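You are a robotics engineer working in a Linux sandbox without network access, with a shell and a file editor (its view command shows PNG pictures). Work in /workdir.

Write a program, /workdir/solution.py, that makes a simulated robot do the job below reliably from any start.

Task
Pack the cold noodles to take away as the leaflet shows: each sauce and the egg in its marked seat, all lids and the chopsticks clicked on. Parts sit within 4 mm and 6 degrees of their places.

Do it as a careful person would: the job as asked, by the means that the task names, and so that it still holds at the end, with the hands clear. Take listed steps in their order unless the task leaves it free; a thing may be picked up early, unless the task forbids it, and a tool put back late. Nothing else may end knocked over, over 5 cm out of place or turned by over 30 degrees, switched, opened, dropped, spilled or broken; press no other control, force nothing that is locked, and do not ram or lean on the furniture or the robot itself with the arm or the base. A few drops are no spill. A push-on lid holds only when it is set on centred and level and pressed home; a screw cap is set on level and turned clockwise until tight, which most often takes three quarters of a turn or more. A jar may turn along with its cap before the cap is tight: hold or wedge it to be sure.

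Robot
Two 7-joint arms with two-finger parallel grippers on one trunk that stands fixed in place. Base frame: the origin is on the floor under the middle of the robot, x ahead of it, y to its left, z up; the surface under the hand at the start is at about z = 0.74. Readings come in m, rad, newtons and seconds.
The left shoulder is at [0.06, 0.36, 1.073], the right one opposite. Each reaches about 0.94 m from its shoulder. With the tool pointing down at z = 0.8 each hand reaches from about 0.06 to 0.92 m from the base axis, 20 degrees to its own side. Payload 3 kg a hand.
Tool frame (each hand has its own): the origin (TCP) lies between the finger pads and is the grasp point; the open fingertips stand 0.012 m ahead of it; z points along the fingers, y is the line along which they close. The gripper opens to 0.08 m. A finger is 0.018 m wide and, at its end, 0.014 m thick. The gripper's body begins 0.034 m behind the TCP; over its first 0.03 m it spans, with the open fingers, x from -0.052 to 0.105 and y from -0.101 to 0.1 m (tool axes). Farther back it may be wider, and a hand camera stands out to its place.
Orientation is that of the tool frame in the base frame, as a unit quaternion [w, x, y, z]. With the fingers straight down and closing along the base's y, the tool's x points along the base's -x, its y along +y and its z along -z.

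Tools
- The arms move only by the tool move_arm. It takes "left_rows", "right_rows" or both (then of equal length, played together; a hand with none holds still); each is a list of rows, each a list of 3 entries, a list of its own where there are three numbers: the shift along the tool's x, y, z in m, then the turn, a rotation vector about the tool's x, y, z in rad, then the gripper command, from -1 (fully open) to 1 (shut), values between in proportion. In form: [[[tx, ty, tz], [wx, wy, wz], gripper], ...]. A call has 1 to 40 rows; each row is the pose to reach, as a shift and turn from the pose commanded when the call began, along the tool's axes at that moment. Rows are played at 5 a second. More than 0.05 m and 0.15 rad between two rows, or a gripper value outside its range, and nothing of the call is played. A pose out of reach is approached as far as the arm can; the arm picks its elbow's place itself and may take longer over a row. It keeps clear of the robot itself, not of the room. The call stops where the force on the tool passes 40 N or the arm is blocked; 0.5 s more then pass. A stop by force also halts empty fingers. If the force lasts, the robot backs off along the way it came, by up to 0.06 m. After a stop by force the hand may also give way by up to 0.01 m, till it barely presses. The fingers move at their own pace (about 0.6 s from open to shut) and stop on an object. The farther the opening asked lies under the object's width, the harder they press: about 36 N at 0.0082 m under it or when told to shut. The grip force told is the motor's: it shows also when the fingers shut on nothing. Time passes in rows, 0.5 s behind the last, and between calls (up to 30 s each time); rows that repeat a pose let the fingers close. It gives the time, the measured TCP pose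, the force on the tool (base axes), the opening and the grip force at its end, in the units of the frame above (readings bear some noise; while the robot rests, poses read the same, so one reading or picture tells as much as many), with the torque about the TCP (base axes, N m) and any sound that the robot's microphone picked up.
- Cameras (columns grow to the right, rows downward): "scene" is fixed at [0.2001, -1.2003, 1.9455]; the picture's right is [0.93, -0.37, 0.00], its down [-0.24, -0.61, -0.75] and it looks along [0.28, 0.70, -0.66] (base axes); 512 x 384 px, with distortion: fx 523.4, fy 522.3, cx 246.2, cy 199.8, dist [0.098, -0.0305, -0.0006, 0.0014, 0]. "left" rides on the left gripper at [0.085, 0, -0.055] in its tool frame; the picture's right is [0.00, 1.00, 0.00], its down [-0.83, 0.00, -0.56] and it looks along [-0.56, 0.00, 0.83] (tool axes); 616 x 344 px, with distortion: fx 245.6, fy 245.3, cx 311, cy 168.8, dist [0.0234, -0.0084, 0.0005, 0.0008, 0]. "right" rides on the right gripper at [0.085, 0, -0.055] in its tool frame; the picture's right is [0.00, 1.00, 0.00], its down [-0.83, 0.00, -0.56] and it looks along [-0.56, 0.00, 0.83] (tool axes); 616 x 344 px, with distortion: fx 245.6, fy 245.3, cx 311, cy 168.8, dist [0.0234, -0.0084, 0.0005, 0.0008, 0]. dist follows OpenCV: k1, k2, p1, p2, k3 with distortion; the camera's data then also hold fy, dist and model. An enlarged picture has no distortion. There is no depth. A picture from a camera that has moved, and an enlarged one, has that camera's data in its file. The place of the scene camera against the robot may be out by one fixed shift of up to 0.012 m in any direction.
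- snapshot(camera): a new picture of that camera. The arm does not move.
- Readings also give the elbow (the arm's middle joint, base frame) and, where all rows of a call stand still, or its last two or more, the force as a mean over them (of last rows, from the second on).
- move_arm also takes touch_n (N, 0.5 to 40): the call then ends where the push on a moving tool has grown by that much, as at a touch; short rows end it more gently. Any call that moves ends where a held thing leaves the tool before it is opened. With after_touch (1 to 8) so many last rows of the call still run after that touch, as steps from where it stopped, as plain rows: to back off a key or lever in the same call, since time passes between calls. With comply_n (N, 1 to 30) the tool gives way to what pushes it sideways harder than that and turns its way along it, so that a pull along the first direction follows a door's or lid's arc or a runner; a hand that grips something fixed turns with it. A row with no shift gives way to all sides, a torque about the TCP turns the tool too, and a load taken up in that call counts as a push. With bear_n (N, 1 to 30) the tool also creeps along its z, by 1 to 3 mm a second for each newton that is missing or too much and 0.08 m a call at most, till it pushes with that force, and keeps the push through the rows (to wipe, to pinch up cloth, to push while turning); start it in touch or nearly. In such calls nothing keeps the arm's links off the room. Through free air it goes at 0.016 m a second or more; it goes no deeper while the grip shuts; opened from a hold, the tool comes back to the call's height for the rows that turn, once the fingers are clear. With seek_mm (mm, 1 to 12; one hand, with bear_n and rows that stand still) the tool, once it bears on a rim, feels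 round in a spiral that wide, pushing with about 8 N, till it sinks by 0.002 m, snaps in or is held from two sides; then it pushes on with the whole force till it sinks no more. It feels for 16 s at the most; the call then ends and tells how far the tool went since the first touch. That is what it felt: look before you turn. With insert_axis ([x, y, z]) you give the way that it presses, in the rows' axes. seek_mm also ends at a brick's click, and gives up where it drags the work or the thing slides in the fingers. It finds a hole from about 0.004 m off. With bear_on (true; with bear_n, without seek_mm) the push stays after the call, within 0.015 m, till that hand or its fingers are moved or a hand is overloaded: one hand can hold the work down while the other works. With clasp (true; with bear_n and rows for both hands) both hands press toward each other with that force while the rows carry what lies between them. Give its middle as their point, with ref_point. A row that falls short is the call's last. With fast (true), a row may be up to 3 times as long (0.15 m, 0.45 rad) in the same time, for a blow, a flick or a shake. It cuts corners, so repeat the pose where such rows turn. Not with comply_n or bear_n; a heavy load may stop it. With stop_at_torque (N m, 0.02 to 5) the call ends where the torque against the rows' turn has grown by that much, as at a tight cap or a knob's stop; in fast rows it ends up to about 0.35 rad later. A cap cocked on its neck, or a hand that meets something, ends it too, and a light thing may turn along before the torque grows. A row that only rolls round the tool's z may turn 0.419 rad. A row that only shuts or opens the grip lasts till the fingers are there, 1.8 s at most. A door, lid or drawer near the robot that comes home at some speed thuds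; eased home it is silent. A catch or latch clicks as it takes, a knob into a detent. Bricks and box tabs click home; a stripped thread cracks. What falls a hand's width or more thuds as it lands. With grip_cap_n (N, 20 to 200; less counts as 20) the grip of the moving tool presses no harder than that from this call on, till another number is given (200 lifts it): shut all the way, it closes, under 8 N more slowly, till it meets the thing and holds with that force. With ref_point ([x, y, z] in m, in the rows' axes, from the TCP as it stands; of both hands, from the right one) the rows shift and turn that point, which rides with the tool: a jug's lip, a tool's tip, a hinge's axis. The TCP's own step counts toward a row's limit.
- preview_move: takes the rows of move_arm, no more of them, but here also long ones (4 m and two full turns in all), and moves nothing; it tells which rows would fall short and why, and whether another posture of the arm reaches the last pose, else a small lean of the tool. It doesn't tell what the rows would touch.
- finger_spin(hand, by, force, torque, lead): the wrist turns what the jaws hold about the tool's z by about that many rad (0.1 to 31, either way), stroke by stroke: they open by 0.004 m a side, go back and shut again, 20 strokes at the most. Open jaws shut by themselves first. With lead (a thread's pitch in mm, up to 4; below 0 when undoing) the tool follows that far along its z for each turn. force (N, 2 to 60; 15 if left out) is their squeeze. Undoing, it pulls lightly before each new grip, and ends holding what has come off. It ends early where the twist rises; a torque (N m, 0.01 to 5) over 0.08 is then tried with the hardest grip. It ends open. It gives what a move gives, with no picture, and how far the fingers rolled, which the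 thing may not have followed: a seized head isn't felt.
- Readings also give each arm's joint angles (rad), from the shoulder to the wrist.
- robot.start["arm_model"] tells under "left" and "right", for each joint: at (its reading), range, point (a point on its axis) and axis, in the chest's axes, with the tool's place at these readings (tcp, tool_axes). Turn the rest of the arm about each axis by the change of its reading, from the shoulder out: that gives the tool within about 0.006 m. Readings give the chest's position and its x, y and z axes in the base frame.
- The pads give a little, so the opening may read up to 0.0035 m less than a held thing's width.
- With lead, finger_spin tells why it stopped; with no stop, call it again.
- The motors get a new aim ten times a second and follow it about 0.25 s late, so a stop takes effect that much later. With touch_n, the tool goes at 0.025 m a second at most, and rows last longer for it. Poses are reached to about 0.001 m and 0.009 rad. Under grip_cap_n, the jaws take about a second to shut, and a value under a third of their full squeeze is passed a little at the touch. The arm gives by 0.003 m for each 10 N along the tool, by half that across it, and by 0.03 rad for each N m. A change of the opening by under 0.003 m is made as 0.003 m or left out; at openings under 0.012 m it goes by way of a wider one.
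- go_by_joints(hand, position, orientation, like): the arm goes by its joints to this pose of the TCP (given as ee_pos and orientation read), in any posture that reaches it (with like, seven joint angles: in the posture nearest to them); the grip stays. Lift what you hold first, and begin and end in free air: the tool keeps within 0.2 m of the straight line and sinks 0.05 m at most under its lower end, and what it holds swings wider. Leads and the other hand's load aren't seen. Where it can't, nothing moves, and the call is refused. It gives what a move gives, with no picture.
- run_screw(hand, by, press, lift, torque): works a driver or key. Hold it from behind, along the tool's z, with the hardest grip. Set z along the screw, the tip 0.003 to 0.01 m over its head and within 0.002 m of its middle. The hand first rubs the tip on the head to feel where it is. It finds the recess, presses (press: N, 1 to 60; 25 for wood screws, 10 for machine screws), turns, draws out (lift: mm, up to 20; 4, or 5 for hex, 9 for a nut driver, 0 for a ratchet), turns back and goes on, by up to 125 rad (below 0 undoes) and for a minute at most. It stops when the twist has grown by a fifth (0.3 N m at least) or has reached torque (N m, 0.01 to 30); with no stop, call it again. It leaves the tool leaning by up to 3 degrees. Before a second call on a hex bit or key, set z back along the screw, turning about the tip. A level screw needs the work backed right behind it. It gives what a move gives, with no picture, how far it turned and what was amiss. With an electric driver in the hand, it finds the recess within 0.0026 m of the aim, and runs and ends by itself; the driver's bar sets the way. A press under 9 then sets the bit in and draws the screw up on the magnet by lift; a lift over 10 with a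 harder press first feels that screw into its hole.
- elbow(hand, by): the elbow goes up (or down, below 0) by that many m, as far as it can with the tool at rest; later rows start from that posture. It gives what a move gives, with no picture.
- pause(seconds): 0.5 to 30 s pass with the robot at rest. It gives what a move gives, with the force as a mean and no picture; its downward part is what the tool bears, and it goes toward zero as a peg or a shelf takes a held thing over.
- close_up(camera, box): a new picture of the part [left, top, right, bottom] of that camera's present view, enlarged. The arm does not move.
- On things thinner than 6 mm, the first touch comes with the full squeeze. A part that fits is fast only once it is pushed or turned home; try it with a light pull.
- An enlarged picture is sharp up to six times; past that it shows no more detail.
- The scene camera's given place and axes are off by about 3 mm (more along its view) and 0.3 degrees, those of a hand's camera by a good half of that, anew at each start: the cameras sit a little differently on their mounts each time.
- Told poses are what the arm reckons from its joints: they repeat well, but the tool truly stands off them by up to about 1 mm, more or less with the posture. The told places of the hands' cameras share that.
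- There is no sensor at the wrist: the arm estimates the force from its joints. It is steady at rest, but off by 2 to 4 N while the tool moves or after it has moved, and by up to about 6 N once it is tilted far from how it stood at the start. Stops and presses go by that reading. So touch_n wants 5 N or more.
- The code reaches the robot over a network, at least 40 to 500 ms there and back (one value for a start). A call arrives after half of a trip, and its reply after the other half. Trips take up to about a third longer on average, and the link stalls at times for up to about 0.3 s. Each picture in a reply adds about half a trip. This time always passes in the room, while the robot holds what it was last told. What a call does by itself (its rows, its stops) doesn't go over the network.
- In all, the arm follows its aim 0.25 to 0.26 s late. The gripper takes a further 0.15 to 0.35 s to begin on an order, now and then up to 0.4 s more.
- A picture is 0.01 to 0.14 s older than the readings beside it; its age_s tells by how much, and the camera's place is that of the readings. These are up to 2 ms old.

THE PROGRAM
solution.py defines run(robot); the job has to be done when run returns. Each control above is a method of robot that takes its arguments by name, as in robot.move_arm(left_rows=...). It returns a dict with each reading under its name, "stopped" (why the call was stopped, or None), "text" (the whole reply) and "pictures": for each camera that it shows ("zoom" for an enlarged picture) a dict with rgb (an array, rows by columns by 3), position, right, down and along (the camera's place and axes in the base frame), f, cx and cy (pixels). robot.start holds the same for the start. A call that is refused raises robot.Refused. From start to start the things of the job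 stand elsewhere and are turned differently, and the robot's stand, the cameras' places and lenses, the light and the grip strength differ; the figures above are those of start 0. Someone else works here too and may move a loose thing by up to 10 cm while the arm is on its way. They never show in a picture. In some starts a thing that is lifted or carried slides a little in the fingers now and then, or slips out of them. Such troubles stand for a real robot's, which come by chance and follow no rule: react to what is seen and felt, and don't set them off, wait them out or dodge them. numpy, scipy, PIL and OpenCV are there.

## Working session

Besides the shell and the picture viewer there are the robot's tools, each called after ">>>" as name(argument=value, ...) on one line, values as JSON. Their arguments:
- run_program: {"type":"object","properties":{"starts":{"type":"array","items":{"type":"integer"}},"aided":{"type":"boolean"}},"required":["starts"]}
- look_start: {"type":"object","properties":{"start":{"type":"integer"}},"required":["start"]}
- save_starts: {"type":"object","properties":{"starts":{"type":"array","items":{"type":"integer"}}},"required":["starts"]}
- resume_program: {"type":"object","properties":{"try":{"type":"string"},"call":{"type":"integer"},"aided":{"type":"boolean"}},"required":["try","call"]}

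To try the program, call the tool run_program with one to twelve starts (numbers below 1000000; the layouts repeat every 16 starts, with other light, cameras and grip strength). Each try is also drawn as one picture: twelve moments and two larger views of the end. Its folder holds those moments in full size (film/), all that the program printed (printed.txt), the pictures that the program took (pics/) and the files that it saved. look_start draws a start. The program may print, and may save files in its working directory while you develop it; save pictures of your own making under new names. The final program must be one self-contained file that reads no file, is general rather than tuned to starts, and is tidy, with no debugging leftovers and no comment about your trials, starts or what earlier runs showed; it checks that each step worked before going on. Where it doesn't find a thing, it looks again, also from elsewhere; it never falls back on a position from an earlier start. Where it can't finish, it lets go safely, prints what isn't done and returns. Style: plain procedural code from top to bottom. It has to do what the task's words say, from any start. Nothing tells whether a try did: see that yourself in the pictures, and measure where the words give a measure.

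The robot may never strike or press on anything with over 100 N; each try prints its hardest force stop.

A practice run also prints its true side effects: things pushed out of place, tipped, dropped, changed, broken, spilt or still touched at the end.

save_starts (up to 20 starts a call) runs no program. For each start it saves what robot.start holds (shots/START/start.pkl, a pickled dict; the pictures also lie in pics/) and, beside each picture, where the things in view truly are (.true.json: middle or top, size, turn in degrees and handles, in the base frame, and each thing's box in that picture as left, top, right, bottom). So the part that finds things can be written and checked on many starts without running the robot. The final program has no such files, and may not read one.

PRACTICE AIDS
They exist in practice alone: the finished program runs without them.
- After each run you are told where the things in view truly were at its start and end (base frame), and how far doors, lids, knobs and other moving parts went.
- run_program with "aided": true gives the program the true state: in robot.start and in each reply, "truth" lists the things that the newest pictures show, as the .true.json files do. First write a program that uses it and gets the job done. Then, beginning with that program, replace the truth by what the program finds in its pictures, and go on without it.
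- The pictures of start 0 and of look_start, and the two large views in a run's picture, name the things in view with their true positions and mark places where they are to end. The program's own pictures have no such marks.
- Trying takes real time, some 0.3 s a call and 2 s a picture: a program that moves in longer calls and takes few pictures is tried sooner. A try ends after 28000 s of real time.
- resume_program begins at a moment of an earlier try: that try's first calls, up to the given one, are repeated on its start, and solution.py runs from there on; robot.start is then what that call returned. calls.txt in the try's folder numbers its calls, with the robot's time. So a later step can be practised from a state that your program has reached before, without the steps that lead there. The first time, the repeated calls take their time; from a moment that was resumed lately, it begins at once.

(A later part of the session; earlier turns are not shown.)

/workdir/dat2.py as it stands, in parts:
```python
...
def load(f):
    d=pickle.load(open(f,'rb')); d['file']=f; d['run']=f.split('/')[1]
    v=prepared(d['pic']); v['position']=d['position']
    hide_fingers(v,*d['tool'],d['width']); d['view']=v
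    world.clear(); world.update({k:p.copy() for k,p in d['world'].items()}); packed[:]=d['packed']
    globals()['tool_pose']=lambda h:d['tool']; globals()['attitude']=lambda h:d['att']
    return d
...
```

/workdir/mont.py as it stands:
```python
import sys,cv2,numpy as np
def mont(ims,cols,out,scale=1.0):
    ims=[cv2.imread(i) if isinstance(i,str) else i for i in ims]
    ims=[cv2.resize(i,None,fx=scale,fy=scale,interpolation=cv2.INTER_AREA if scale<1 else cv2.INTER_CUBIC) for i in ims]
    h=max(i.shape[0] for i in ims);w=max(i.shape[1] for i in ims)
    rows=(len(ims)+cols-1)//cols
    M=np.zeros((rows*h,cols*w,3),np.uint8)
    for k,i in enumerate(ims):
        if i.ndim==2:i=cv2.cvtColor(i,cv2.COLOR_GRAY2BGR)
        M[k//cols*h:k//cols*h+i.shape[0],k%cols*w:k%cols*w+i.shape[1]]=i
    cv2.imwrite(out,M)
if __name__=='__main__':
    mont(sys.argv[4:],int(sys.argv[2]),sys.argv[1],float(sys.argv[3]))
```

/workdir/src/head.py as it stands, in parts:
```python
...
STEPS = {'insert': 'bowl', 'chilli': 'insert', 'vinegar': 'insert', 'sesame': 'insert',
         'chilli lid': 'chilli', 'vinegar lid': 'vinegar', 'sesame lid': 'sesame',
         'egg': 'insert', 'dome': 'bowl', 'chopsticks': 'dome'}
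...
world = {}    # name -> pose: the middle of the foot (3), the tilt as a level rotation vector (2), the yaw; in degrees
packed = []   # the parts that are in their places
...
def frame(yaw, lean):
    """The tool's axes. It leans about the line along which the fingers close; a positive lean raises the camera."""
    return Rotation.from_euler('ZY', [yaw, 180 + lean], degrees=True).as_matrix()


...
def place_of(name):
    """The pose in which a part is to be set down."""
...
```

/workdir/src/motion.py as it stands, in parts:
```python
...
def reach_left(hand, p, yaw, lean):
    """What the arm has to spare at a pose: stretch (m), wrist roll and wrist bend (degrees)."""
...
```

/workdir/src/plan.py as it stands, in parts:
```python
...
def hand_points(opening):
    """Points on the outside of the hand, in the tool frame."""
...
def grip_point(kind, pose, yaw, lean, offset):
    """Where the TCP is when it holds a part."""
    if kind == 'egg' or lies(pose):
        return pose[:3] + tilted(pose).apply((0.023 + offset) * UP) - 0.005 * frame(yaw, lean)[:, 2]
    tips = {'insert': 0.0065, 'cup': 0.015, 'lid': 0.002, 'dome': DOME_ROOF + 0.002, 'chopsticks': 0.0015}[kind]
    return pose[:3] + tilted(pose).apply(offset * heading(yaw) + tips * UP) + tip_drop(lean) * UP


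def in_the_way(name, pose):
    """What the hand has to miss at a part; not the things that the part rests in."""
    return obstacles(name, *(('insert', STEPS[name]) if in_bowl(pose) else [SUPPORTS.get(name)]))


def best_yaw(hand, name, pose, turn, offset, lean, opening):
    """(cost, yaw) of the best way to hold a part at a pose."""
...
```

```bash
cd /workdir; cat > k90.py <<'E'
from dat2 import *
W=pickle.load(open('bad1.pk','rb'))[0]
world.clear(); world.update(W); packed.clear()
for n in STEPS:
    if n=='egg': break
    world[n]=place_of(n); packed.append(n)
print(world['egg'],world['bowl'])
for lean in (-15,-10,15,20,25,30,35,40,45):
    print('lean',lean,'put',np.round(best_yaw('right','egg',place_of('egg'),None,0,lean,.048),2))
    out=[]
    for yaw in (-30,-15,0,15,30,45,60,135,150,165,180,195,210,225,240):
        p=grip_point('egg',world['egg'],yaw,lean,0); s,r,b=reach_left('right',p,yaw,lean)
        if s>-0.01 and r>0:
            q=p+hand_points(.058)@frame(yaw,lean).T; T=in_the_way('egg',world['egg'])
            gaps=np.maximum(np.hypot(q[:,None,0]-T[:,0],q[:,None,1]-T[:,1])-T[:,2],q[:,None,2]-T[:,3]).min(axis=0)
            out.append('%d:s%.0f g%.0f'%(yaw,s*1000,gaps.min()*1000))
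    print('   ',out)
E
python k90.py; grep -h 'grasp egg' runs/04*_start{147,163}/log.txt
```

```text
[ 0.917  -0.0939  0.7443  0.      0.      0.    ] [0.7964 0.049  0.74   0.     0.     0.    ]
lean -15 put [ 1.76 46.  ]
    []
lean -10 put [ 1.49 46.  ]
    []
lean 15 put [  2.07 222.  ]
    []
lean 20 put [  2.44 222.  ]
    []
lean 25 put [  2.95 222.  ]
    []
lean 30 put [  3.88 134.  ]
    []
lean 35 put [   3.27 -134.  ]
    ['195:s-8 g-2', '210:s-9 g6']
lean 40 put [   8.67 -134.  ]
    ['180:s-5 g-1', '195:s-3 g-3', '210:s-4 g6']
lean 45 put [   8.66 -134.  ]
    ['165:s-10 g-3', '180:s-2 g-9', '195:s-1 g-4']
 grasp egg {'cost': 9.91, 'hand': 'right', 'wide': 0.06, 'offset': 0, 'goal': [0.77, 0.01, 0.8, 0.0, 0.0, 0.0], 'take': [-134, 45], 'put': [-138, 45]}
 grasp egg {'cost': 11.3, 'hand': 'right', 'wide': 0.06, 'offset': 0, 'goal': [0.77, 0.01, 0.8, 0.0, 0.0, 0.0], 'take': [-142, 45], 'put': [-134, 45]}
```

```bash
cd /workdir; ls; cat build.sh; wc -l src/*.py; cat src/head.py src/see.py
```

```text
bad1.pk
bad2.pk
base.py
build.sh
dat2.py
data.py
dev.py
e1.py
e2.py
e3.py
e4.py
e5.py
e6.py
e7.py
e8.py
ed.py
explore1.py
f1.py
f2.py
f3.py
g1.py
g2.py
g3.py
g4.py
h1.py
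h2.py
h3.py
h4.py
h5.py
h6.py
h7.py
h8.py
i1.py
i2.py
i3.py
i4.py
i5.py
i6.py
i7.py
j1.py
j2.py
j3.py
j4.py
j5.py
j6.py
j7.py
j8.py
j9.py
k1.py
k10.py
k11.py
k12.py
k2.py
k3.py
k4.py
k5.py
k6.py
k60.py
k61.py
k62.py
k63.py
k64.py
k65.py
k66.py
k67.py
k68.py
k69.py
k7.py
k70.py
k71.py
k8.py
k80.py
k81.py
k82.py
k83.py
k84.py
k85.py
k86.py
k87.py
k88.py
k89.py
k9.py
k90.py
m.png
m1.png
m1.py
m2.png
m2.py
m3.py
meas.py
mont.py
o1.txt
o2.txt
old
pics
r68.pk
runs
shots
solution.py
src
start0
t1.py
t2.py
t3.py
t_phys.py
t_plan.py
tlib.py
tq.py
ts.py
tx.py
v
#!/bin/bash
# usage: build.sh [extra files appended]
cd /workdir; cat src/head.py src/see.py src/find.py src/motion.py src/plan.py src/job.py "$@" > solution.py; python -m pyflakes solution.py 2>/dev/null; python -c "import solution"; wc -l solution.py
  209 src/find.py
  172 src/head.py
  253 src/job.py
  126 src/motion.py
  141 src/plan.py
  194 src/see.py
 1095 total
"""Packs the cold noodles as the leaflet shows: insert, sauce cups, their lids, egg, dome, chopsticks.

Every part is found by its outline in the hand cameras. Before a part is set down, it and its place
are measured in one picture. Lids and chopsticks count as on only once they were heard to snap.
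"""
from contextlib import suppress
from itertools import product

import cv2
import numpy as np
from scipy.spatial.transform import Rotation

TABLE = 0.74
UP = np.array([0.0, 0.0, 1.0])
SHOULDER = {'left': np.array([0.06, 0.36, 1.073]), 'right': np.array([0.06, -0.36, 1.073])}
OWN_SIDE = {'left': 1, 'right': -1}
OTHER = {'left': 'right', 'right': 'left'}

# The parts in the leaflet's order, each with the thing by which its place is measured.
STEPS = {'insert': 'bowl', 'chilli': 'insert', 'vinegar': 'insert', 'sesame': 'insert',
         'chilli lid': 'chilli', 'vinegar lid': 'vinegar', 'sesame lid': 'sesame',
         'egg': 'insert', 'dome': 'bowl', 'chopsticks': 'dome'}
SAUCES = ('chilli', 'vinegar', 'sesame')
SUPPORTS = {'egg': 'stand', 'chopsticks': 'rest'}
SEAT_ANGLE = {'vinegar': 45, 'chilli': 135, 'sesame': 225, 'egg': 315}
SEAT_CIRCLE = 0.042     # from the insert's middle to a seat's
CLIP_OFFSET = 0.0152    # from the dome's middle to a clip's
DOME_ROOF = 0.058
EGG_WAIST = 0.0235      # from the egg's foot to where it is widest
MOST_LEAN = 55          # of the hand when it sets a part down
PACK_YAW = 90           # the way that insert, dome and chopsticks are to lie, which the hands reach best

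# Radius and height of each kind of thing; the long ones are a row of such cylinders.
SIZE = {'bowl': (0.076, 0.062), 'insert': (0.072, 0.016), 'cup': (0.0235, 0.030), 'lid': (0.0262, 0.009),
        'egg': (0.021, 0.054), 'dome': (0.080, 0.070), 'chopsticks': (0.012, 0.010),
        'stand': (0.030, 0.015), 'rest': (0.026, 0.012)}
HALF_LENGTH = {'chopsticks': 0.085, 'rest': 0.05}
# The tilts at which a fallen cup or egg comes to rest, and how high its core is when it lies on its side.
LYING_TILTS = {'cup': (81, 179), 'egg': (84, 102)}
LYING_CORE = TABLE + 0.0203
# How high over the table a part's foot is once it is set in its place.
PLACE_HEIGHT = {'insert': 0.052, 'cup': 0.056, 'lid': 0.0815, 'egg': 0.056, 'dome': 0.057, 'chopsticks': 0.118}
# Finger openings: to come down round a part, to hold it, and to let it go.
OPENINGS = {'insert': (0.058, 0.038, 0.054), 'cup': (0.064, 0.040, 0.052), 'lid': (0.068, 0.046, 0.057),
            'egg': (0.058, 0.037, 0.048), 'dome': (0.052, 0.023, 0.045), 'chopsticks': (0.038, 0.012, 0.030)}
# How far a held part is kept to the side while the camera looks past it at its place.
STEP_ASIDE = {'insert': 0.08, 'cup': 0.055, 'lid': 0.055, 'egg': 0.055, 'dome': 0, 'chopsticks': 0}
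# How much higher a part is carried because it may swing down in the fingers.
SWAY = {'insert': 0.01, 'dome': 0.025, 'chopsticks': 0.03}
# The kinds that snap on: how high over their foot they are pressed, with what opening, and what lean is too much.
PRESSES = {'lid': (0.009, 0, 40), 'dome': (DOME_ROOF, 0.045, 40), 'chopsticks': (0.010, 0.04, 8)}
# The kinds whose turn matters, with the turn after which their outline repeats.
PERIOD = {'insert': 90, 'dome': 180, 'chopsticks': 180}

state = {}    # the robot, its last readings and what each hand was last told
world = {}    # name -> pose: the middle of the foot (3), the tilt as a level rotation vector (2), the yaw; in degrees
packed = []   # the parts that are in their places


class Trouble(Exception):
    """The job cannot be finished."""


# ---------------------------------------------------------------- geometry

def kind_of(name):
    return 'cup' if name in SAUCES else name.split()[-1]


def heading(angle):
    return np.array([np.cos(np.radians(angle)), np.sin(np.radians(angle)), 0.0])


def wrap(angle, period=360):
    return (angle + period / 2) % period - period / 2


def at_height(p, z):
    return np.array([p[0], p[1], z])


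def apart(a, b):
    return np.hypot(a[0] - b[0], a[1] - b[1])


def level(foot, yaw=0):
    return np.array([*foot, 0, 0, yaw])


def tilted(pose):
    return Rotation.from_rotvec([*pose[3:5], 0], degrees=True)


def turned(pose):
    return tilted(pose) * Rotation.from_euler('z', pose[5], degrees=True)


def core(kind, pose):
    """The point on a thing's axis about which its bulk lies."""
    return pose[:3] + tilted(pose).apply(0.45 * SIZE[kind][1] * UP)


def tilt_of(pose):
    return np.hypot(*pose[3:5])


def lies(pose):
    return tilt_of(pose) > 45


def upside_down(pose):
    return tilt_of(pose) > 150


def rests_alike(a, b):
    return tilt_of(a - b) < 15 or not (lies(a) or lies(b))


def on_its_side(kind, middle, yaw, tilt):
    """The pose of a part with its core at a point and its top tilted toward a yaw."""
    pose = np.array([0, 0, 0, *(tilt * heading(yaw + 90)[:2]), yaw])
    return pose + level(middle - core(kind, pose))


def frame(yaw, lean):
    """The tool's axes. It leans about the line along which the fingers close; a positive lean raises the camera."""
    return Rotation.from_euler('ZY', [yaw, 180 + lean], degrees=True).as_matrix()


def ride(pose, before, after):
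    """The pose of a thing that rides with a tool from one (place, axes) to another."""
    change = after[1] @ before[1].T
    turn = Rotation.from_matrix(change) * turned(pose)
    axis = turn.apply(UP)
    tilt = np.cross(UP, axis) / (np.hypot(*axis[:2]) + 1e-12) * np.degrees(np.arccos(np.clip(axis[2], -1, 1)))
    x, y, _ = (Rotation.from_rotvec(-tilt, degrees=True) * turn).apply([1, 0, 0])
    return np.array([*(after[0] + change @ (pose[:3] - before[0])), *tilt[:2], np.degrees(np.arctan2(y, x))])


def cylinders(name):
    """A known thing as upright cylinders: rows of x, y, radius, top."""
    pose, kind = world[name], kind_of(name)
    radius, height = SIZE[kind]
    if kind == 'egg' or lies(pose):
        middles = pose[:3] + tilted(pose).apply([0.4 * height * UP, 0.6 * height * UP])
        return [(x, y, radius, z + radius) for x, y, z in middles]
    along = np.linspace(-1, 1, 9) * HALF_LENGTH[kind] if kind in HALF_LENGTH else [0]
    return [(x, y, radius, z) for x, y, z in pose[:3] + turned(pose).apply([(x, 0, height) for x in along])]


def obstacles(*skip):
    return np.array([row for name in world if name not in skip for row in cylinders(name)]).reshape(-1, 4)


def in_bowl(pose):
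    return pose[2] > TABLE + 0.035


def turn_between(name, a, b):
    """How far a part has to turn from one pose to another; a round one need not."""
    return wrap(b[5] - a[5], 180) if kind_of(name) in PERIOD or lies(b) else 0


def place_of(name):
    """The pose in which a part is to be set down."""
    kind, base, yaw = kind_of(name), world[STEPS[name]], world[name][5]
    foot = at_height(base, TABLE + PLACE_HEIGHT[kind])
    if name in SEAT_ANGLE:
        foot += SEAT_CIRCLE * heading(base[5] + SEAT_ANGLE[name])
    if kind in PERIOD:
        yaw += wrap((PACK_YAW if kind == 'insert' else world['insert' if kind == 'dome' else 'dome'][5]) - yaw, 180)
    return level(foot, yaw)


# ---------------------------------------------------------------- outlines in pictures
# An outline is a thing's sharp edges as rows of: point (3); the way the edge runs, anticlockwise as seen (3);
# whether the inside is brighter (1), darker (-1) or either (0); and whether the edge shows on the side
# toward the camera (1), on the far side (-1) or on both (0).

def circle(radius, height, sign, side=0, middle=(0, 0, 0)):
    angles = np.linspace(0, 360, int(24 + 900 * radius), endpoint=False)
    return np.array([(*(middle + radius * heading(a) + height * UP), *heading(a + 90), sign, side) for a in angles])


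def edges(corners, sign, side=0):
    rows = []
    for a, b in zip(np.array(corners[:-1]), np.array(corners[1:])):
        length = np.linalg.norm(b - a)
        for t in np.linspace(0.0015, length - 0.0015, int(5 + 250 * length)):
            rows.append((*(a + t * (b - a) / length), *((b - a) / length), sign, side))
    return np.array(rows)


def block(length, width, bottom, top, sign, aside=0):
    corners = np.array([(1, -1), (1, 1), (-1, 1), (-1, -1), (1, -1)]) * [length / 2, width / 2] + [0, aside]
    return np.vstack([edges([(*corner, z) for corner in corners], sign, side) for z, side in ((bottom, 1), (top, -1))])


PAD_BORDER = [[(0.009, 0.0498, 0.0094), (0.009, 0.0492, -0.005)], [(0.0075, 0.0487, -0.005), (-0.0083, 0.0485, -0.005)]]
OUTLINES = {
    'bowl': np.vstack([circle(0.076, 0.062, 1), circle(0.073, 0.062, -1)]),
    'insert': np.vstack([circle(0.072, 0.004, 1)]
                        + [circle(radius, 0.016, sign, 0, SEAT_CIRCLE * heading(angle))
                           for angle in SEAT_ANGLE.values() for radius, sign in ((0.025, 1), (0.022, -1))]),
    'cup': np.vstack([circle(0.0213, 0.0235, 0, -1), circle(0.0216, 0.029, 0, 1), circle(0.0236, 0.0295, 1),
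                      circle(0.019, 0, 1, 1)]),
    'sauce': circle(0.0216, 0.024, 0),
    'lid': np.vstack([circle(0.0243, 0.0062, 1), circle(0.0263, 0.0073, 1, -1), circle(0.0264, 0, 1, 1)]),
    'disc': circle(0.0255, 0.007, 1),
    'dome': np.vstack([circle(0.072, 0.0565, 1), circle(0.080, 0.006, 1), circle(0.0738, 0.006, -1)]
                      + [block(0.0318, 0.0076, 0.069, 0.070, 1, side * CLIP_OFFSET) for side in (-1, 1)]),
    'chopsticks': np.vstack([block(0.189, 0.0195, 0.001, 0.009, 0)]    # and, counting thrice, where its ends turn red
                            + 3 * [edges([(side * 0.065, side * y, 0.009) for y in (-0.009, 0.009)], 1) for side in (-1, 1)]),
    'pads': np.vstack([edges([(x, side * y, z) for x, y, z in line[::-side]], -1)
                       for side in (-1, 1) for line in PAD_BORDER]),
}


def egg_rim(eye):
    """The egg's outline from a point in its own frame: a blunt and a pointed half of an ellipsoid."""
    rows = []
    angles = np.radians(np.arange(0, 360, 7))[:, None]
    for half, side in ((EGG_WAIST, -1), (0.0295, 1)):
        radii = np.array([0.0202, 0.0202, half])
        sight = (eye - EGG_WAIST * UP) / radii
        first = np.cross(sight, [1.0, 0.1, 0.01])
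        first, second = (v / np.linalg.norm(v) for v in (first, np.cross(sight, first)))
        spread = np.sqrt(max(0.0, 1 - 1 / (sight @ sight)))
        units = sight / (sight @ sight) + spread * (np.cos(angles) * first + np.sin(angles) * second)
        courses = np.cos(angles) * second - np.sin(angles) * first
        rim = np.c_[units * radii + EGG_WAIST * UP, courses * radii / half, np.tile([1, 0], (len(angles), 1))]
        rows.append(rim[units[:, 2] * side > 0])
    return np.vstack(rows)


def cup_side(eye):
    """A cup's outline from a point beside it: base, sauce, rim, and the lines where its wall turns away."""
    toward, spread = np.degrees([np.arctan2(eye[1], eye[0]), np.arccos(min(1.0, 0.02 / np.hypot(*eye[:2])))])
    return np.vstack([circle(0.0182, 0.001, 0, eye[2] > 0), circle(0.0216, 0.024, 0, eye[2] < 0.024), circle(0.0236, 0.0295, 0)]
                     + [edges([0.0182 * heading(a), 0.0216 * heading(a) + 0.024 * UP], 0)
                        for a in (toward - spread, toward + spread)])


def outline_seen(view, shape, pose):
    eye = turned(pose).inv().apply(view['position'] - pose[:3])
    if shape == 'egg':
        return egg_rim(eye)
    rows = cup_side(eye) if shape == 'fallen cup' else OUTLINES[shape]
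    return rows[(np.cross(rows[:, 3:6], UP) * (eye - rows[:, :3])).sum(axis=1) * rows[:, 7] >= 0]


def project(view, points):
    """The pixels at which a picture shows points."""
    d = points - view['position']
    depth = np.maximum(d @ view['along'], 0.005)
    x, y = d @ view['right'] / depth, d @ view['down'] / depth
    k1, k2, p1, p2, k3 = view['dist']
    r2 = np.minimum(x * x + y * y, 2.5)
    scale = 1 + r2 * (k1 + r2 * (k2 + r2 * k3))
    return np.stack([view['f'] * (x * scale + 2 * p1 * x * y + p2 * (r2 + 2 * x * x)) + view['cx'],
                     view['fy'] * (y * scale + 2 * p2 * x * y + p1 * (r2 + 2 * y * y)) + view['cy']], axis=-1)


def sample(image, pixels):
    return cv2.remap(image, pixels.astype(np.float32), None, cv2.INTER_LINEAR)


def hide(view, points):
    """Takes what the points' hull covers out of the free part of a view."""
    hull = cv2.convexHull(np.clip(project(view, points), -2000, 2000).round().astype(np.int32))
    cv2.fillConvexPoly(view['free'], hull, 0)
    cv2.polylines(view['free'], [hull], True, 0, 5)


def prepared(picture):
    """A picture with its smoothed image, its grain, its usual colour and the mask of its free part."""
    image = cv2.GaussianBlur(picture['rgb'].astype(np.float32), (0, 0), 0.8)
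    free = np.zeros(image.shape[:2], np.float32)
    free[3:-3, 3:-3] = 1
    grain = max(0.5, float(np.median(np.linalg.norm(np.diff(image, axis=1), axis=2))))
    return {'dist': (0,) * 5, 'fy': picture['f'], **picture, 'image': image, 'free': free, 'grain': grain,
            'usual': np.median(image[:len(image) * 2 // 3], axis=(0, 1))}


def in_view(view, shape, pose):
    """The share of an outline that lies in the free part of a view."""
    points = pose[:3] + turned(pose).apply(outline_seen(view, shape, pose)[:, :3])
    return sample(view['free'], project(view, points)[:, None]).mean()


def fit(view, shape, pose, slack, windows=(6, 4, 3, 2, 1.5)):
    """Moves an outline onto the picture's edges, held near the given pose by its six slacks.
    Returns the share of the outline that then lies on an edge, and the pose."""
    start, pose, slack = np.array(pose, float), np.array(pose, float), np.array(slack, float)
    for window in windows:
        outline = outline_seen(view, shape, pose)
        points = pose[:3] + turned(pose).apply(outline[:, :3])
        pixels = project(view, points)
        normals = (project(view, points + 1e-4 * turned(pose).apply(outline[:, 3:6])) - pixels)[:, ::-1] * [-1, 1]
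        normals /= np.linalg.norm(normals, axis=1)[:, None] + 1e-12
        seen = sample(view['free'], pixels[:, None])[:, 0] > 0.99

        steps = np.arange(-window - 1, window + 1.1, 0.5)
        profile = sample(view['image'], pixels[:, None] + steps[:, None] * normals[:, None])
        fall = profile[:, :-2] - profile[:, 2:]
        signed = outline[:, 6:7] * (fall @ ([2, -2, 0] if shape == 'egg' else [0.3, 0.6, 0.75]))
        strength = np.where(outline[:, 6:7] == 0, np.linalg.norm(fall, axis=2), signed) / view['grain']
        before, here, after = strength[:, :-2], strength[:, 1:-1], strength[:, 2:]
        merit = np.sqrt(np.maximum(here, 0)) * np.exp(-0.5 * (steps[2:-2] / window) ** 2)
        merit *= (here >= before) & (here > after) & (here > 2.5)
        peak = np.arange(len(points)), merit.argmax(axis=1)
        before, here, after = before[peak], here[peak], after[peak]
        offset = steps[2:-2][peak[1]] + 0.25 * (after - before) / np.maximum(2 * here - before - after, 1e-6)
        trust = seen * (merit[peak] > 0) * np.clip(here / 8, 0, 1)

        nudged = [project(view, near[:3] + turned(near).apply(outline[:, :3])) for near in pose + np.diag(slack) / 100]
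        slopes = 100 * ((np.array(nudged) - pixels) * normals).sum(axis=2).T
        drift = (pose - start) / np.maximum(slack, 1e-9)
        step = np.zeros(6)
        for spread in (window / 2, window / 3, window / 4):
            weight = 0.3 * trust / (1 + ((offset - slopes @ step) / spread) ** 2) ** 2
            step = np.linalg.solve(slopes.T @ (weight[:, None] * slopes) + np.eye(6),
                                   slopes.T @ (weight * offset) - drift)
        pose += step * slack
    on_edge = (trust > 0.4) & (np.abs(offset - slopes @ step) < 0.8)
    return on_edge.sum() / max(seen.sum(), 0.4 * len(seen)), pose


def from_above(view, middle, half, cell):
    """The picture and its free part, drawn on a level grid of 2 * half + 1 cells round a point."""
    xs, ys = (middle[k] + cell * np.arange(-half[k], half[k] + 1) for k in (0, 1))
    pixels = project(view, np.stack(np.meshgrid(xs, ys, [middle[2]], indexing='ij'), axis=-1)[:, :, 0])
    return sample(view['image'], pixels), cv2.erode(sample(view['free'], pixels), np.ones((3, 3)))


def peaks(score, count, radius):
    score, found = score.copy(), []
    for _ in range(count):
        i, j = np.unravel_index(score.argmax(), score.shape)
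        found.append((i, j))
        cv2.circle(score, (int(j), int(i)), int(radius), -9, -1)
    return found


def search(view, shape, middle, span, yaws, count=1):
    """Slides a level outline over the view, up to span (x, y) from the middle. Returns the best poses."""
    cell = np.clip((view['position'][2] - middle[2]) / 200, 0.0008, 0.002)
    border = int(np.hypot(*OUTLINES[shape][:, :2].T).max() / cell) + 2
    half = (np.array(span) / cell).astype(int)
    outlines = [outline_seen(view, shape, level(middle, yaw))[::2] for yaw in yaws]
    score, seen = np.zeros((2, len(yaws), *(2 * half + 1)), np.float32)
    for height in np.unique(OUTLINES[shape][:, 2]):
        plan, shown = from_above(view, middle + height * UP, half + border, cell)
        gx, gy = (cv2.Sobel(plan, cv2.CV_32F, *order) / (8 * view['grain']) for order in ((0, 1), (1, 0)))
        xx, xy, yy = (cv2.GaussianBlur(g.sum(axis=2), (0, 0), 0.7) for g in (gx * gx, gx * gy, gy * gy))
        cosine, sine = shown * (xx - yy) / (xx + yy + 6), shown * 2 * xy / (xx + yy + 6)
        for k, yaw in enumerate(yaws):
            for row in outlines[k][outlines[k][:, 2] == height]:
                i, j = border + np.round((row[0] * heading(yaw) + row[1] * heading(yaw + 90))[:2] / cell).astype(int)
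                part = np.s_[i:i + score.shape[1], j:j + score.shape[2]]
                twice = 2 * (np.radians(yaw) + np.arctan2(row[4], row[3]))
                score[k] -= np.float32(np.cos(twice)) * cosine[part] + np.float32(np.sin(twice)) * sine[part]
                seen[k] += shown[part]
    score /= np.maximum(seen, 0.6 * len(outlines[0]))
    return [level(middle + cell * np.array([i - half[0], j - half[1], 0]), yaws[score[:, i, j].argmax()])
            for i, j in peaks(score.max(axis=0), count, min(0.015, span[0] / 4) / cell)]
```

```bash
cd /workdir; cat src/find.py src/motion.py
```

```text
# ---------------------------------------------------------------- finding the parts
# A tint is a colour against the table's: how much redder, bluer and brighter it is.

TINTS = {'table': (0, 0, 0), 'chilli': (0.85, 0.2, -0.2), 'vinegar': (-0.12, 0.35, -0.27), 'sesame': (-0.04, -0.05, 0.22),
         'egg': (0.15, -0.02, -0.02), 'pale': (-0.22, 0.4, 0.17)}
SEAT_TINTS = {'chilli': (0.4, 0.34, -0.05), 'vinegar': (-0.18, 0.4, -0.18), 'sesame': (-0.08, 0, 0.12),
              'egg': (-0.25, 0.42, 0.22)}
# How much of a thing's outline has to lie on edges for it to count as seen from near by.
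LEAST_SHARE = {'bowl': 0.3, 'insert': 0.42, 'cup': 0.3, 'lid': 0.33, 'egg': 0.15, 'dome': 0.22, 'chopsticks': 0.35}
# Large things come first, so that no piece of one is taken for a small thing.
SEARCH_ORDER = ('bowl', 'insert', 'dome', 'chopsticks', 'egg', *SAUCES, *(sauce + ' lid' for sauce in SAUCES))
# Where the left hand goes to look over the table, and its lean; mirrored for the right hand.
VIEWPOINTS = ((0.61, 0.04, 1.08, -3), (0.70, 0.2, 1.05, 0), (0.52, 0.2, 1.0, 0))
WORK_AREA = np.array([0.71, 0, TABLE]), (0.24, 0.45)


def tint(view, rgb):
    logs = np.log((rgb + 3) / (view['usual'] + 3))
    return logs @ np.array([[1, 0, 0], [-1, -1, 0.4], [0, 1, 0]], np.float32)


def tint_at(view, middle, radius):
    """The tint of a level patch; not a number where it is hidden."""
    pixels = project(view, np.array([[middle + radius * k * heading(a) for a in range(0, 360, 30)] for k in (0.5, 1)]))
    shown = sample(view['free'], pixels) > 0.99
    return tint(view, np.median(sample(view['image'], pixels)[shown], axis=0)) if shown.mean() > 0.4 else np.nan


def has_its_colour(view, name, pose, through_wall=False):
    """Whether a thing has its colour. Through a cup's wall, a sauce looks as pale as its seat."""
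    height, radius = {'cup': (0.024, 0.015), 'lid': (0.007, 0.018), 'egg': (0.028, 0.012), 'dome': (0.056, 0.05),
                      'chopsticks': (0.01, 0.008), 'insert': (0.004, 0.012), 'bowl': (0.062, 0.0745)}[kind_of(name)]
    seen = tint_at(view, *((core(kind_of(name), pose), 0.015) if lies(pose) else (pose[:3] + height * UP, radius)))
    colours = [*TINTS.items(), *((sauce, SEAT_TINTS[sauce]) for sauce in SAUCES if through_wall)]
    nearest, _ = min(colours, key=lambda colour: np.linalg.norm(seen - np.array(colour[1])))
    return nearest == (name if name in TINTS else 'pale')


def by_seat_colours(view, pose):
    """The insert's pose, turned so that the coloured seats lie where they are seen; None where they don't show."""
    def mismatch(turn):
        return sum(np.linalg.norm(tint_at(view, pose[:3] + 0.004 * UP + SEAT_CIRCLE * heading(pose[5] + turn + angle),
                                          0.011) - np.array(SEAT_TINTS[seat])) for seat, angle in SEAT_ANGLE.items())
    first, second = sorted((0, 90, 180, 270), key=mismatch)[:2]
    return level(pose[:3], pose[5] + first) if mismatch(first) < 0.7 * mismatch(second) else None


def best(fits):
    return max(fits, key=lambda result: result[0])


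def on_sight(view, point, z):
    """Where the line of sight to a point has a height."""
    return point + (view['position'] - point) * (z - point[2]) / (view['position'][2] - point[2])


def fallen_fit(view, kind, point):
    """The best fit of a cup or an egg that has fallen over near the line of sight to a point."""
    shape, fits = {'cup': 'fallen cup'}.get(kind, kind), []
    for tilt in LYING_TILTS[kind]:
        on_side = tilt < 150
        z = LYING_CORE if on_side else TABLE + 0.55 * SIZE[kind][1]
        for yaw in range(0, 360, 10 if kind == 'cup' and on_side else 20):
            pose = on_its_side(kind, on_sight(view, point, z) + 0.004 * heading(12 * yaw), yaw, tilt)
            for windows in ((16, 12, 9), (6, 4, 2, 1.5)):
                share, free = fit(view, shape, pose, (0.004, 0.004, 0.0005, 10 * on_side, 10 * on_side, 0), windows)
                toward = np.degrees(np.arctan2(-free[3], free[4])) * on_side
                pose = on_its_side(kind, at_height(core(kind, free), z), toward, tilt)
            fits.append((share - 0.015 * abs(tilt_of(free) - tilt) * (kind == 'egg'), pose))
    return best(fits)


def leaning_fit(view, point, z):
    """The best fit of an egg that leans in its stand or seat. One view tells where it is, but not which way it leans."""
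    starts = [on_its_side('egg', on_sight(view, point, z) + 0.004 * heading(4 * yaw), yaw, tilt)
              for tilt, yaw in product((30, 60, 90), range(0, 360, 30))]
    share, pose = best(fit(view, 'egg', start, (0.004, 0.004, 0.002, 10, 10, 0), (16, 12, 9, 6, 4, 2, 1.5)) for start in starts)
    return share - 0.1, on_its_side('egg', on_sight(view, core('egg', pose), z), 0, LYING_TILTS['egg'][0])


def egg_fit(view, point, standing_height):
    """The best fit of an egg near the line of sight to a point. Whether it leans shows only from near by."""
    foot = on_sight(view, point, standing_height + 0.026) - 0.026 * UP
    fits = [fit(view, 'egg', level(foot + [x, y, 0]), (0.004, 0.004, 0.002, 0, 0, 0), (9, 6, 4, 2, 1.5))
            for x, y in product((-0.006, 0, 0.006), repeat=2)]
    if apart(foot, world.get('stand', foot)) > 0.015 and not in_bowl(foot):
        fits.append(fallen_fit(view, 'egg', point))
    elif np.linalg.norm(view['position'] - point) < 0.25:
        fits.append(leaning_fit(view, point, standing_height + 0.023))
    return best(fits)


def egg_blobs(view):
    """The egg-sized patches that are somewhat redder than the table round them."""
    cell, middle = 0.002, WORK_AREA[0] + 0.028 * UP
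    half = (np.array(WORK_AREA[1]) / cell).astype(int)
    plan, shown = from_above(view, middle, half, cell)
    red, blue, _ = np.moveaxis(tint(view, plan), 2, 0)
    brown = shown * np.clip(red, 0, 0.2) * (red < 0.4) * (blue < 0.15)
    score = cv2.GaussianBlur(brown, (0, 0), 0.009 / cell) - cv2.GaussianBlur(brown, (0, 0), 0.025 / cell)
    return [middle + cell * np.array([i - half[0], j - half[1], 0])
            for i, j in peaks(score, 4, 0.03 / cell) if score[i, j] > 0.04]


def candidates(view, kind):
    """Fits at the most likely places of the whole work area, as (share, pose), for things in full view."""
    shape = {'cup': 'sauce', 'lid': 'disc'}.get(kind, kind)
    if kind == 'egg':
        fits = [egg_fit(view, middle, TABLE + 0.004) for middle in egg_blobs(view)]
    elif kind == 'fallen cup':
        fits = [fallen_fit(view, 'cup', core('cup', pose)) for _, pose in view['cup']
                if any(has_its_colour(view, sauce, pose, True) for sauce in SAUCES)]
    else:
        yaws = np.arange(0, PERIOD[kind], 4 if kind == 'chopsticks' else 6) if kind in PERIOD else [0]
        rise = 0.008 * (kind == 'chopsticks')
        fits = [fit(view, shape, pose, (0.004, 0.004, rise, 0, 0, 10 * (kind in PERIOD)))
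                for pose in search(view, shape, WORK_AREA[0] + rise * UP, WORK_AREA[1], yaws, 4 if shape == kind else 20)]
    return [(share, pose) for share, pose in fits if in_view(view, shape, pose) > 0.85]


def find(views, name, kind):
    """Where the views show a thing on the table, or None."""
    others = obstacles(name, *(packed if name == 'bowl' else [SUPPORTS.get(name)]))
    for view in views:
        if kind not in view:
            view[kind] = candidates(view, kind)
    for share, pose, view in sorted(((*result, view) for view in views for result in view[kind]),
                                    key=lambda result: -result[0]):
        middle = core(kind_of(name), pose)
        clear = all(apart(on_sight(view, middle, z), (x, y)) > radius
                    for x, y, radius, top in others for z in (middle[2], max(middle[2], top)))
        plain = share > {'dome': 0.25, 'egg': 0.4, 'fallen cup': 0.65}.get(kind, 0.5)
        if plain and kind == 'cup':    # the base of one that is upside down shows a like circle
            plain = fit(view, kind, pose, (0.004, 0.004, 0.0005, 0, 0, 0))[0] > LEAST_SHARE[kind]
        if clear and plain and (name == 'bowl' or has_its_colour(view, name, pose, kind == 'fallen cup')):
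            pose = by_seat_colours(view, pose) if name == 'insert' else pose
            if pose is not None:
                return pose
    return find(views, name, 'fallen cup') if kind == 'cup' and len(views) > 1 else None


def locate(view, name, span=0.012):
    """The pose of a thing near the place where it is thought to be, or None."""
    kind, middle = kind_of(name), core(kind_of(name), world[name])
    if kind == 'egg':
        share, pose = egg_fit(view, middle, TABLE + (PLACE_HEIGHT[kind] if in_bowl(world[name]) else 0.004))
        return pose if share > (LEAST_SHARE[kind] if has_its_colour(view, name, pose) else 0.45) else None
    guess = level(at_height(middle, TABLE)) if lies(world[name]) else world[name]
    shape = 'sauce' if kind == 'cup' and in_bowl(guess) else kind
    turn = 0 if kind not in PERIOD else 0.3 if name in packed else 10
    yaws = guess[5] + (np.arange(-8, 9, 2) if turn > 1 else np.zeros(1))
    heights, slack = [guess[2]], (0.003, 0.003, 0.002, 0, 0, turn)
    if kind == 'chopsticks':    # too narrow to show their height: in or on the clips, on the table or the rest
        heights = TABLE + np.array([0.1148, 0.121] if in_bowl(guess) else [0, SIZE['rest'][1]])
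        slack = (0.003, 0.003, 0.0003, 0.5, 0.5, turn)
    starts = [start for foot in (at_height(guess, z) for z in heights)
              for start in (level(foot, guess[5]), *search(view, shape, foot, (span, span), yaws, 3))]
    fits = [fit(view, shape, start, slack) for start in starts]
    if shape == 'cup' and max(share for share, _ in fits) < 0.5:
        fits.append(fallen_fit(view, kind, middle))
    share, pose = best(fits)
    if abs(pose[2] - TABLE) < 0.003:
        pose[2] = TABLE
    return pose if share > LEAST_SHARE[kind] else None


def in_fingers(view, hand, name):
    """The pose of a held part, which may have slid down or swung about the line between the pads; or None."""
    kind, p, (yaw, lean), was = kind_of(name), tool_pose(hand)[0], attitude(hand), world[name]
    if kind == 'egg':    # its outline tells less than the fingers do
        return was
    gripped, fits = turned(was).inv().apply(p - was[:3]), []
    slack = {'insert': (0.002, 2, 2, 2), 'dome': (0.002, 2, 2, 0.3), 'chopsticks': (0.0003, 0.3, 0.3, 2)}
    for drop in [0] if kind == 'chopsticks' else (0, 0.003, 0.006, 0.009):
        for swing in range(-24, 9, 4) if kind in ('insert', 'dome') else [0]:
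            guess = ride(was, (p, frame(yaw, lean)), (p - drop * UP, frame(yaw, lean + swing)))
            share, pose = fit(view, kind, guess, (0.002, 0.002, *slack.get(kind, (0.002, 0.3, 0.3, 0))))
            slide = np.linalg.norm(pose[:3] + turned(pose).apply(gripped) - p)
            fits.append((share - 15 * slide - 0.006 * tilt_of(pose - was), share, pose))
    _, share, pose = best(fits)
    return pose if share > LEAST_SHARE[kind] else None


def hide_fingers(view, p, axes, opening):
    for side in (-1, 1):
        for half_width, corners in ((0.01, ((-0.001, 0.013), (0.015, 0.013), (-0.001, -0.012), (0.018, -0.008))),
                                    (0.011, ((0.002, -0.008), (0.018, -0.008), (0.034, -0.03), (0.034, -0.045),
                                             (0.002, -0.045)))):
            points = [(x, side * (opening / 2 + y), z) for x in (-half_width, half_width) for y, z in corners]
            hide(view, p + np.array(points) @ axes.T)


def hide_part(view, name):
    height = SIZE[kind_of(name)][1]
    hide(view, np.array([(x, y, z) + radius * heading(a) for x, y, radius, top in cylinders(name)
                         for z in (top - height, top) for a in range(0, 360, 20)]))


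def camera_mount(picture, p, axes):
    """Where a hand's camera sits in the tool frame, measured by the border of the wide open pads; or None."""
    view = prepared(picture)
    view['position'] = axes.T @ (picture['position'] - p)
    for way in ('right', 'down', 'along'):
        view[way] = axes.T @ picture[way]
    share, pose = best(fit(view, 'pads', level(start), (0.003, 0.003, 0.003, 0, 0, 0), (8, 6, 4, 2, 1.5))
                       for start in product((-0.004, 0, 0.004), repeat=3))
    return view['position'] - pose[:3] if share > 0.6 else None


# ---------------------------------------------------------------- moving the arms

def tool_pose(hand):
    w, x, y, z = state['reading'][hand + '_orientation']
    return np.array(state['reading'][hand + '_ee_pos']), Rotation.from_quat([x, y, z, w]).as_matrix()


def attitude(hand):
    """The tool's yaw and lean. The yaw runs on past half a turn, as the wrist does."""
    axes, joints = tool_pose(hand)[1], state['reading'][hand + '_joint angles']
    rough = OWN_SIDE[hand] * np.degrees(joints[6] - joints[0] - joints[2])
    yaw = rough + wrap(np.degrees(np.arctan2(-axes[0, 1], axes[1, 1])) - rough)
    return np.array([yaw, np.degrees(np.arcsin(axes[2, 0]))])


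def reach_left(hand, p, yaw, lean):
    """What the arm has to spare at a pose: stretch (m), wrist roll and wrist bend (degrees)."""
    axes = frame(yaw, lean)
    out = at_height(p - SHOULDER[hand], 0)
    out /= np.linalg.norm(out)
    front = out
    for _ in range(3):
        span = p - 0.207 * axes[:, 2] - 0.088 * front - SHOULDER[hand]
        length = np.linalg.norm(span)
        elbow = np.arccos(min(1.0, (length ** 2 + 0.3928 ** 2 - 0.3266 ** 2) / (2 * length * 0.3928)))
        pitch = np.arcsin(span[2] / length) - elbow - 0.211
        forearm = np.cos(pitch) * at_height(span, 0) / np.linalg.norm(span[:2]) + np.sin(pitch) * UP
        front = forearm - (forearm @ axes[:, 2]) * axes[:, 2]
        bend = np.degrees(np.arcsin(min(1.0, np.linalg.norm(front))))
        front /= np.linalg.norm(front)
    plain = yaw - np.degrees(np.arctan2(out[1], out[0]))
    extra = wrap(np.degrees(np.arctan2(-front @ axes[:, 1], -front @ axes[:, 0])) - plain)
    roll = OWN_SIDE[hand] * (plain + extra)
    return 0.7194 - length, min(122 - roll, 214 + roll), bend if abs(extra) < 70 else 0.0


def pulled_in(hand, p, yaw, lean, spare=0.005):
    """A point, moved toward the shoulder where the arm would have too little stretch to spare."""
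    inward = at_height(SHOULDER[hand] - p, 0)
    return p + max(0.0, spare - reach_left(hand, p, yaw, lean)[0]) * inward / np.linalg.norm(inward)


def play(hand, poses, **options):
    """Sends poses (place, axes) as one call. Returns whether it ran to its end."""
    p, axes = tool_pose(hand)
    grip = float(np.clip(1 - state['opening'][hand] / 0.04, -1, 1))
    rows = [[(axes.T @ (q - p)).tolist(), Rotation.from_matrix(axes.T @ turn).as_rotvec().tolist(), grip]
            for q, turn in poses]
    reply = state['reading'] = state['robot'].move_arm(**{hand + '_rows': rows}, **options)
    heard = reply.get('heard') or ''
    if 'snap' in heard or 'pop' in heard:
        state['snapped'] = heard.rfind('snap') > heard.rfind('pop')
    if state['held']:
        world[state['held']] = ride(world[state['held']], (p, axes), tool_pose(hand))
    return not reply['stopped']


def move(hand, p, yaw, lean, speed=0.18, detour=False, **options):
    """A straight, eased move; with detour it bends to stay in reach. Returns whether the tool got there."""
    (start, axes), was = tool_pose(hand), attitude(hand)
    turn, askew = [yaw, lean] - was, Rotation.from_matrix(frame(*was).T @ axes).as_rotvec(degrees=True)
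    count = int(np.ceil(max(np.linalg.norm(p - start) / speed * 5, np.linalg.norm([*turn, *askew]) / 5.6))) + 1
    if count > 28:
        midway = pulled_in(hand, (start + p) / 2, *(was + turn / 2), 0.015) if detour else (start + p) / 2
        return all(move(hand, *stop, speed, detour, **options) for stop in ((midway, *(was + turn / 2)), (p, yaw, lean)))
    ramp = np.minimum(np.minimum(np.arange(count) + 1, count - np.arange(count)), 2)
    poses, last = [], start
    for t in np.cumsum(ramp) / ramp.sum():
        q, angles = start + t * (p - start), was + t * turn
        if detour:
            q = pulled_in(hand, q, *angles, min(0.015, 0.2 * t, 0.2 * (1 - t)))
        last = last + (q - last) / max(1.0, np.linalg.norm(q - last) / 0.049)
        poses.append((last, frame(*angles) @ Rotation.from_rotvec((1 - t) * askew, degrees=True).as_matrix()))
    return play(hand, poses, **options) and np.linalg.norm(tool_pose(hand)[0] - p) < 0.01


def shift(hand, rise, speed=0.06, **options):
    """Straight up or down from the pose last commanded."""
    p, axes = tool_pose(hand)
    count = int(np.ceil(abs(rise) / speed * 5))
    return play(hand, [(p + rise * (k + 1) / count * UP, axes) for k in range(count)], **options)


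def travel(hand, p, yaw, lean, height=0.95, speed=0.18):
    """Up to a height that is clear of things, across, and down to a pose. Returns whether the tool got there."""
    here = tool_pose(hand)[0]
    stops = [(at_height(here, height), *attitude(hand))] if here[2] < height - 0.003 else []
    stops.append((at_height(p, max(height, p[2])), yaw, lean))
    across = all(move(hand, pulled_in(hand, *stop), *stop[1:], speed, detour=True) for stop in stops)
    return across and (p[2] >= height or move(hand, p, yaw, lean, speed))


def set_fingers(hand, opening):
    state['opening'][hand] = opening
    if not play(hand, [tool_pose(hand)] * 4):
        play(hand, [tool_pose(hand)] * 4)


def holds(hand):
    return state['reading'][hand + '_finger_force'] > 2


def park(hand):
    side = OWN_SIDE[hand]
    spot = np.array([0.5, 0.47 * side, 1.02])
    if np.linalg.norm(tool_pose(hand)[0] - spot) > 0.02:
        travel(hand, spot, side * np.clip(side * attitude(hand)[0], -150, 90), 0)


def untwist(hand):
    """An upright upper arm may spin half a turn round itself, which costs reach. This turns it back."""
    park(hand)
    p, orientation, joints = (state['reading'][hand + key] for key in ('_ee_pos', '_orientation', '_joint angles'))
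    with suppress(state['robot'].Refused):
        state['reading'] = state['robot'].go_by_joints(hand=hand, position=p, orientation=orientation,
                                                       like=[0, 0, 0, *joints[3:]])


def use(hand, opening):
    """Gives a hand the room to work, and the opening that it takes on its next move."""
    park(OTHER[hand])
    state['hand'], state['opening'][hand] = hand, opening
    if abs(state['reading'][hand + '_joint angles'][0]) > np.pi / 2:
        untwist(hand)
```

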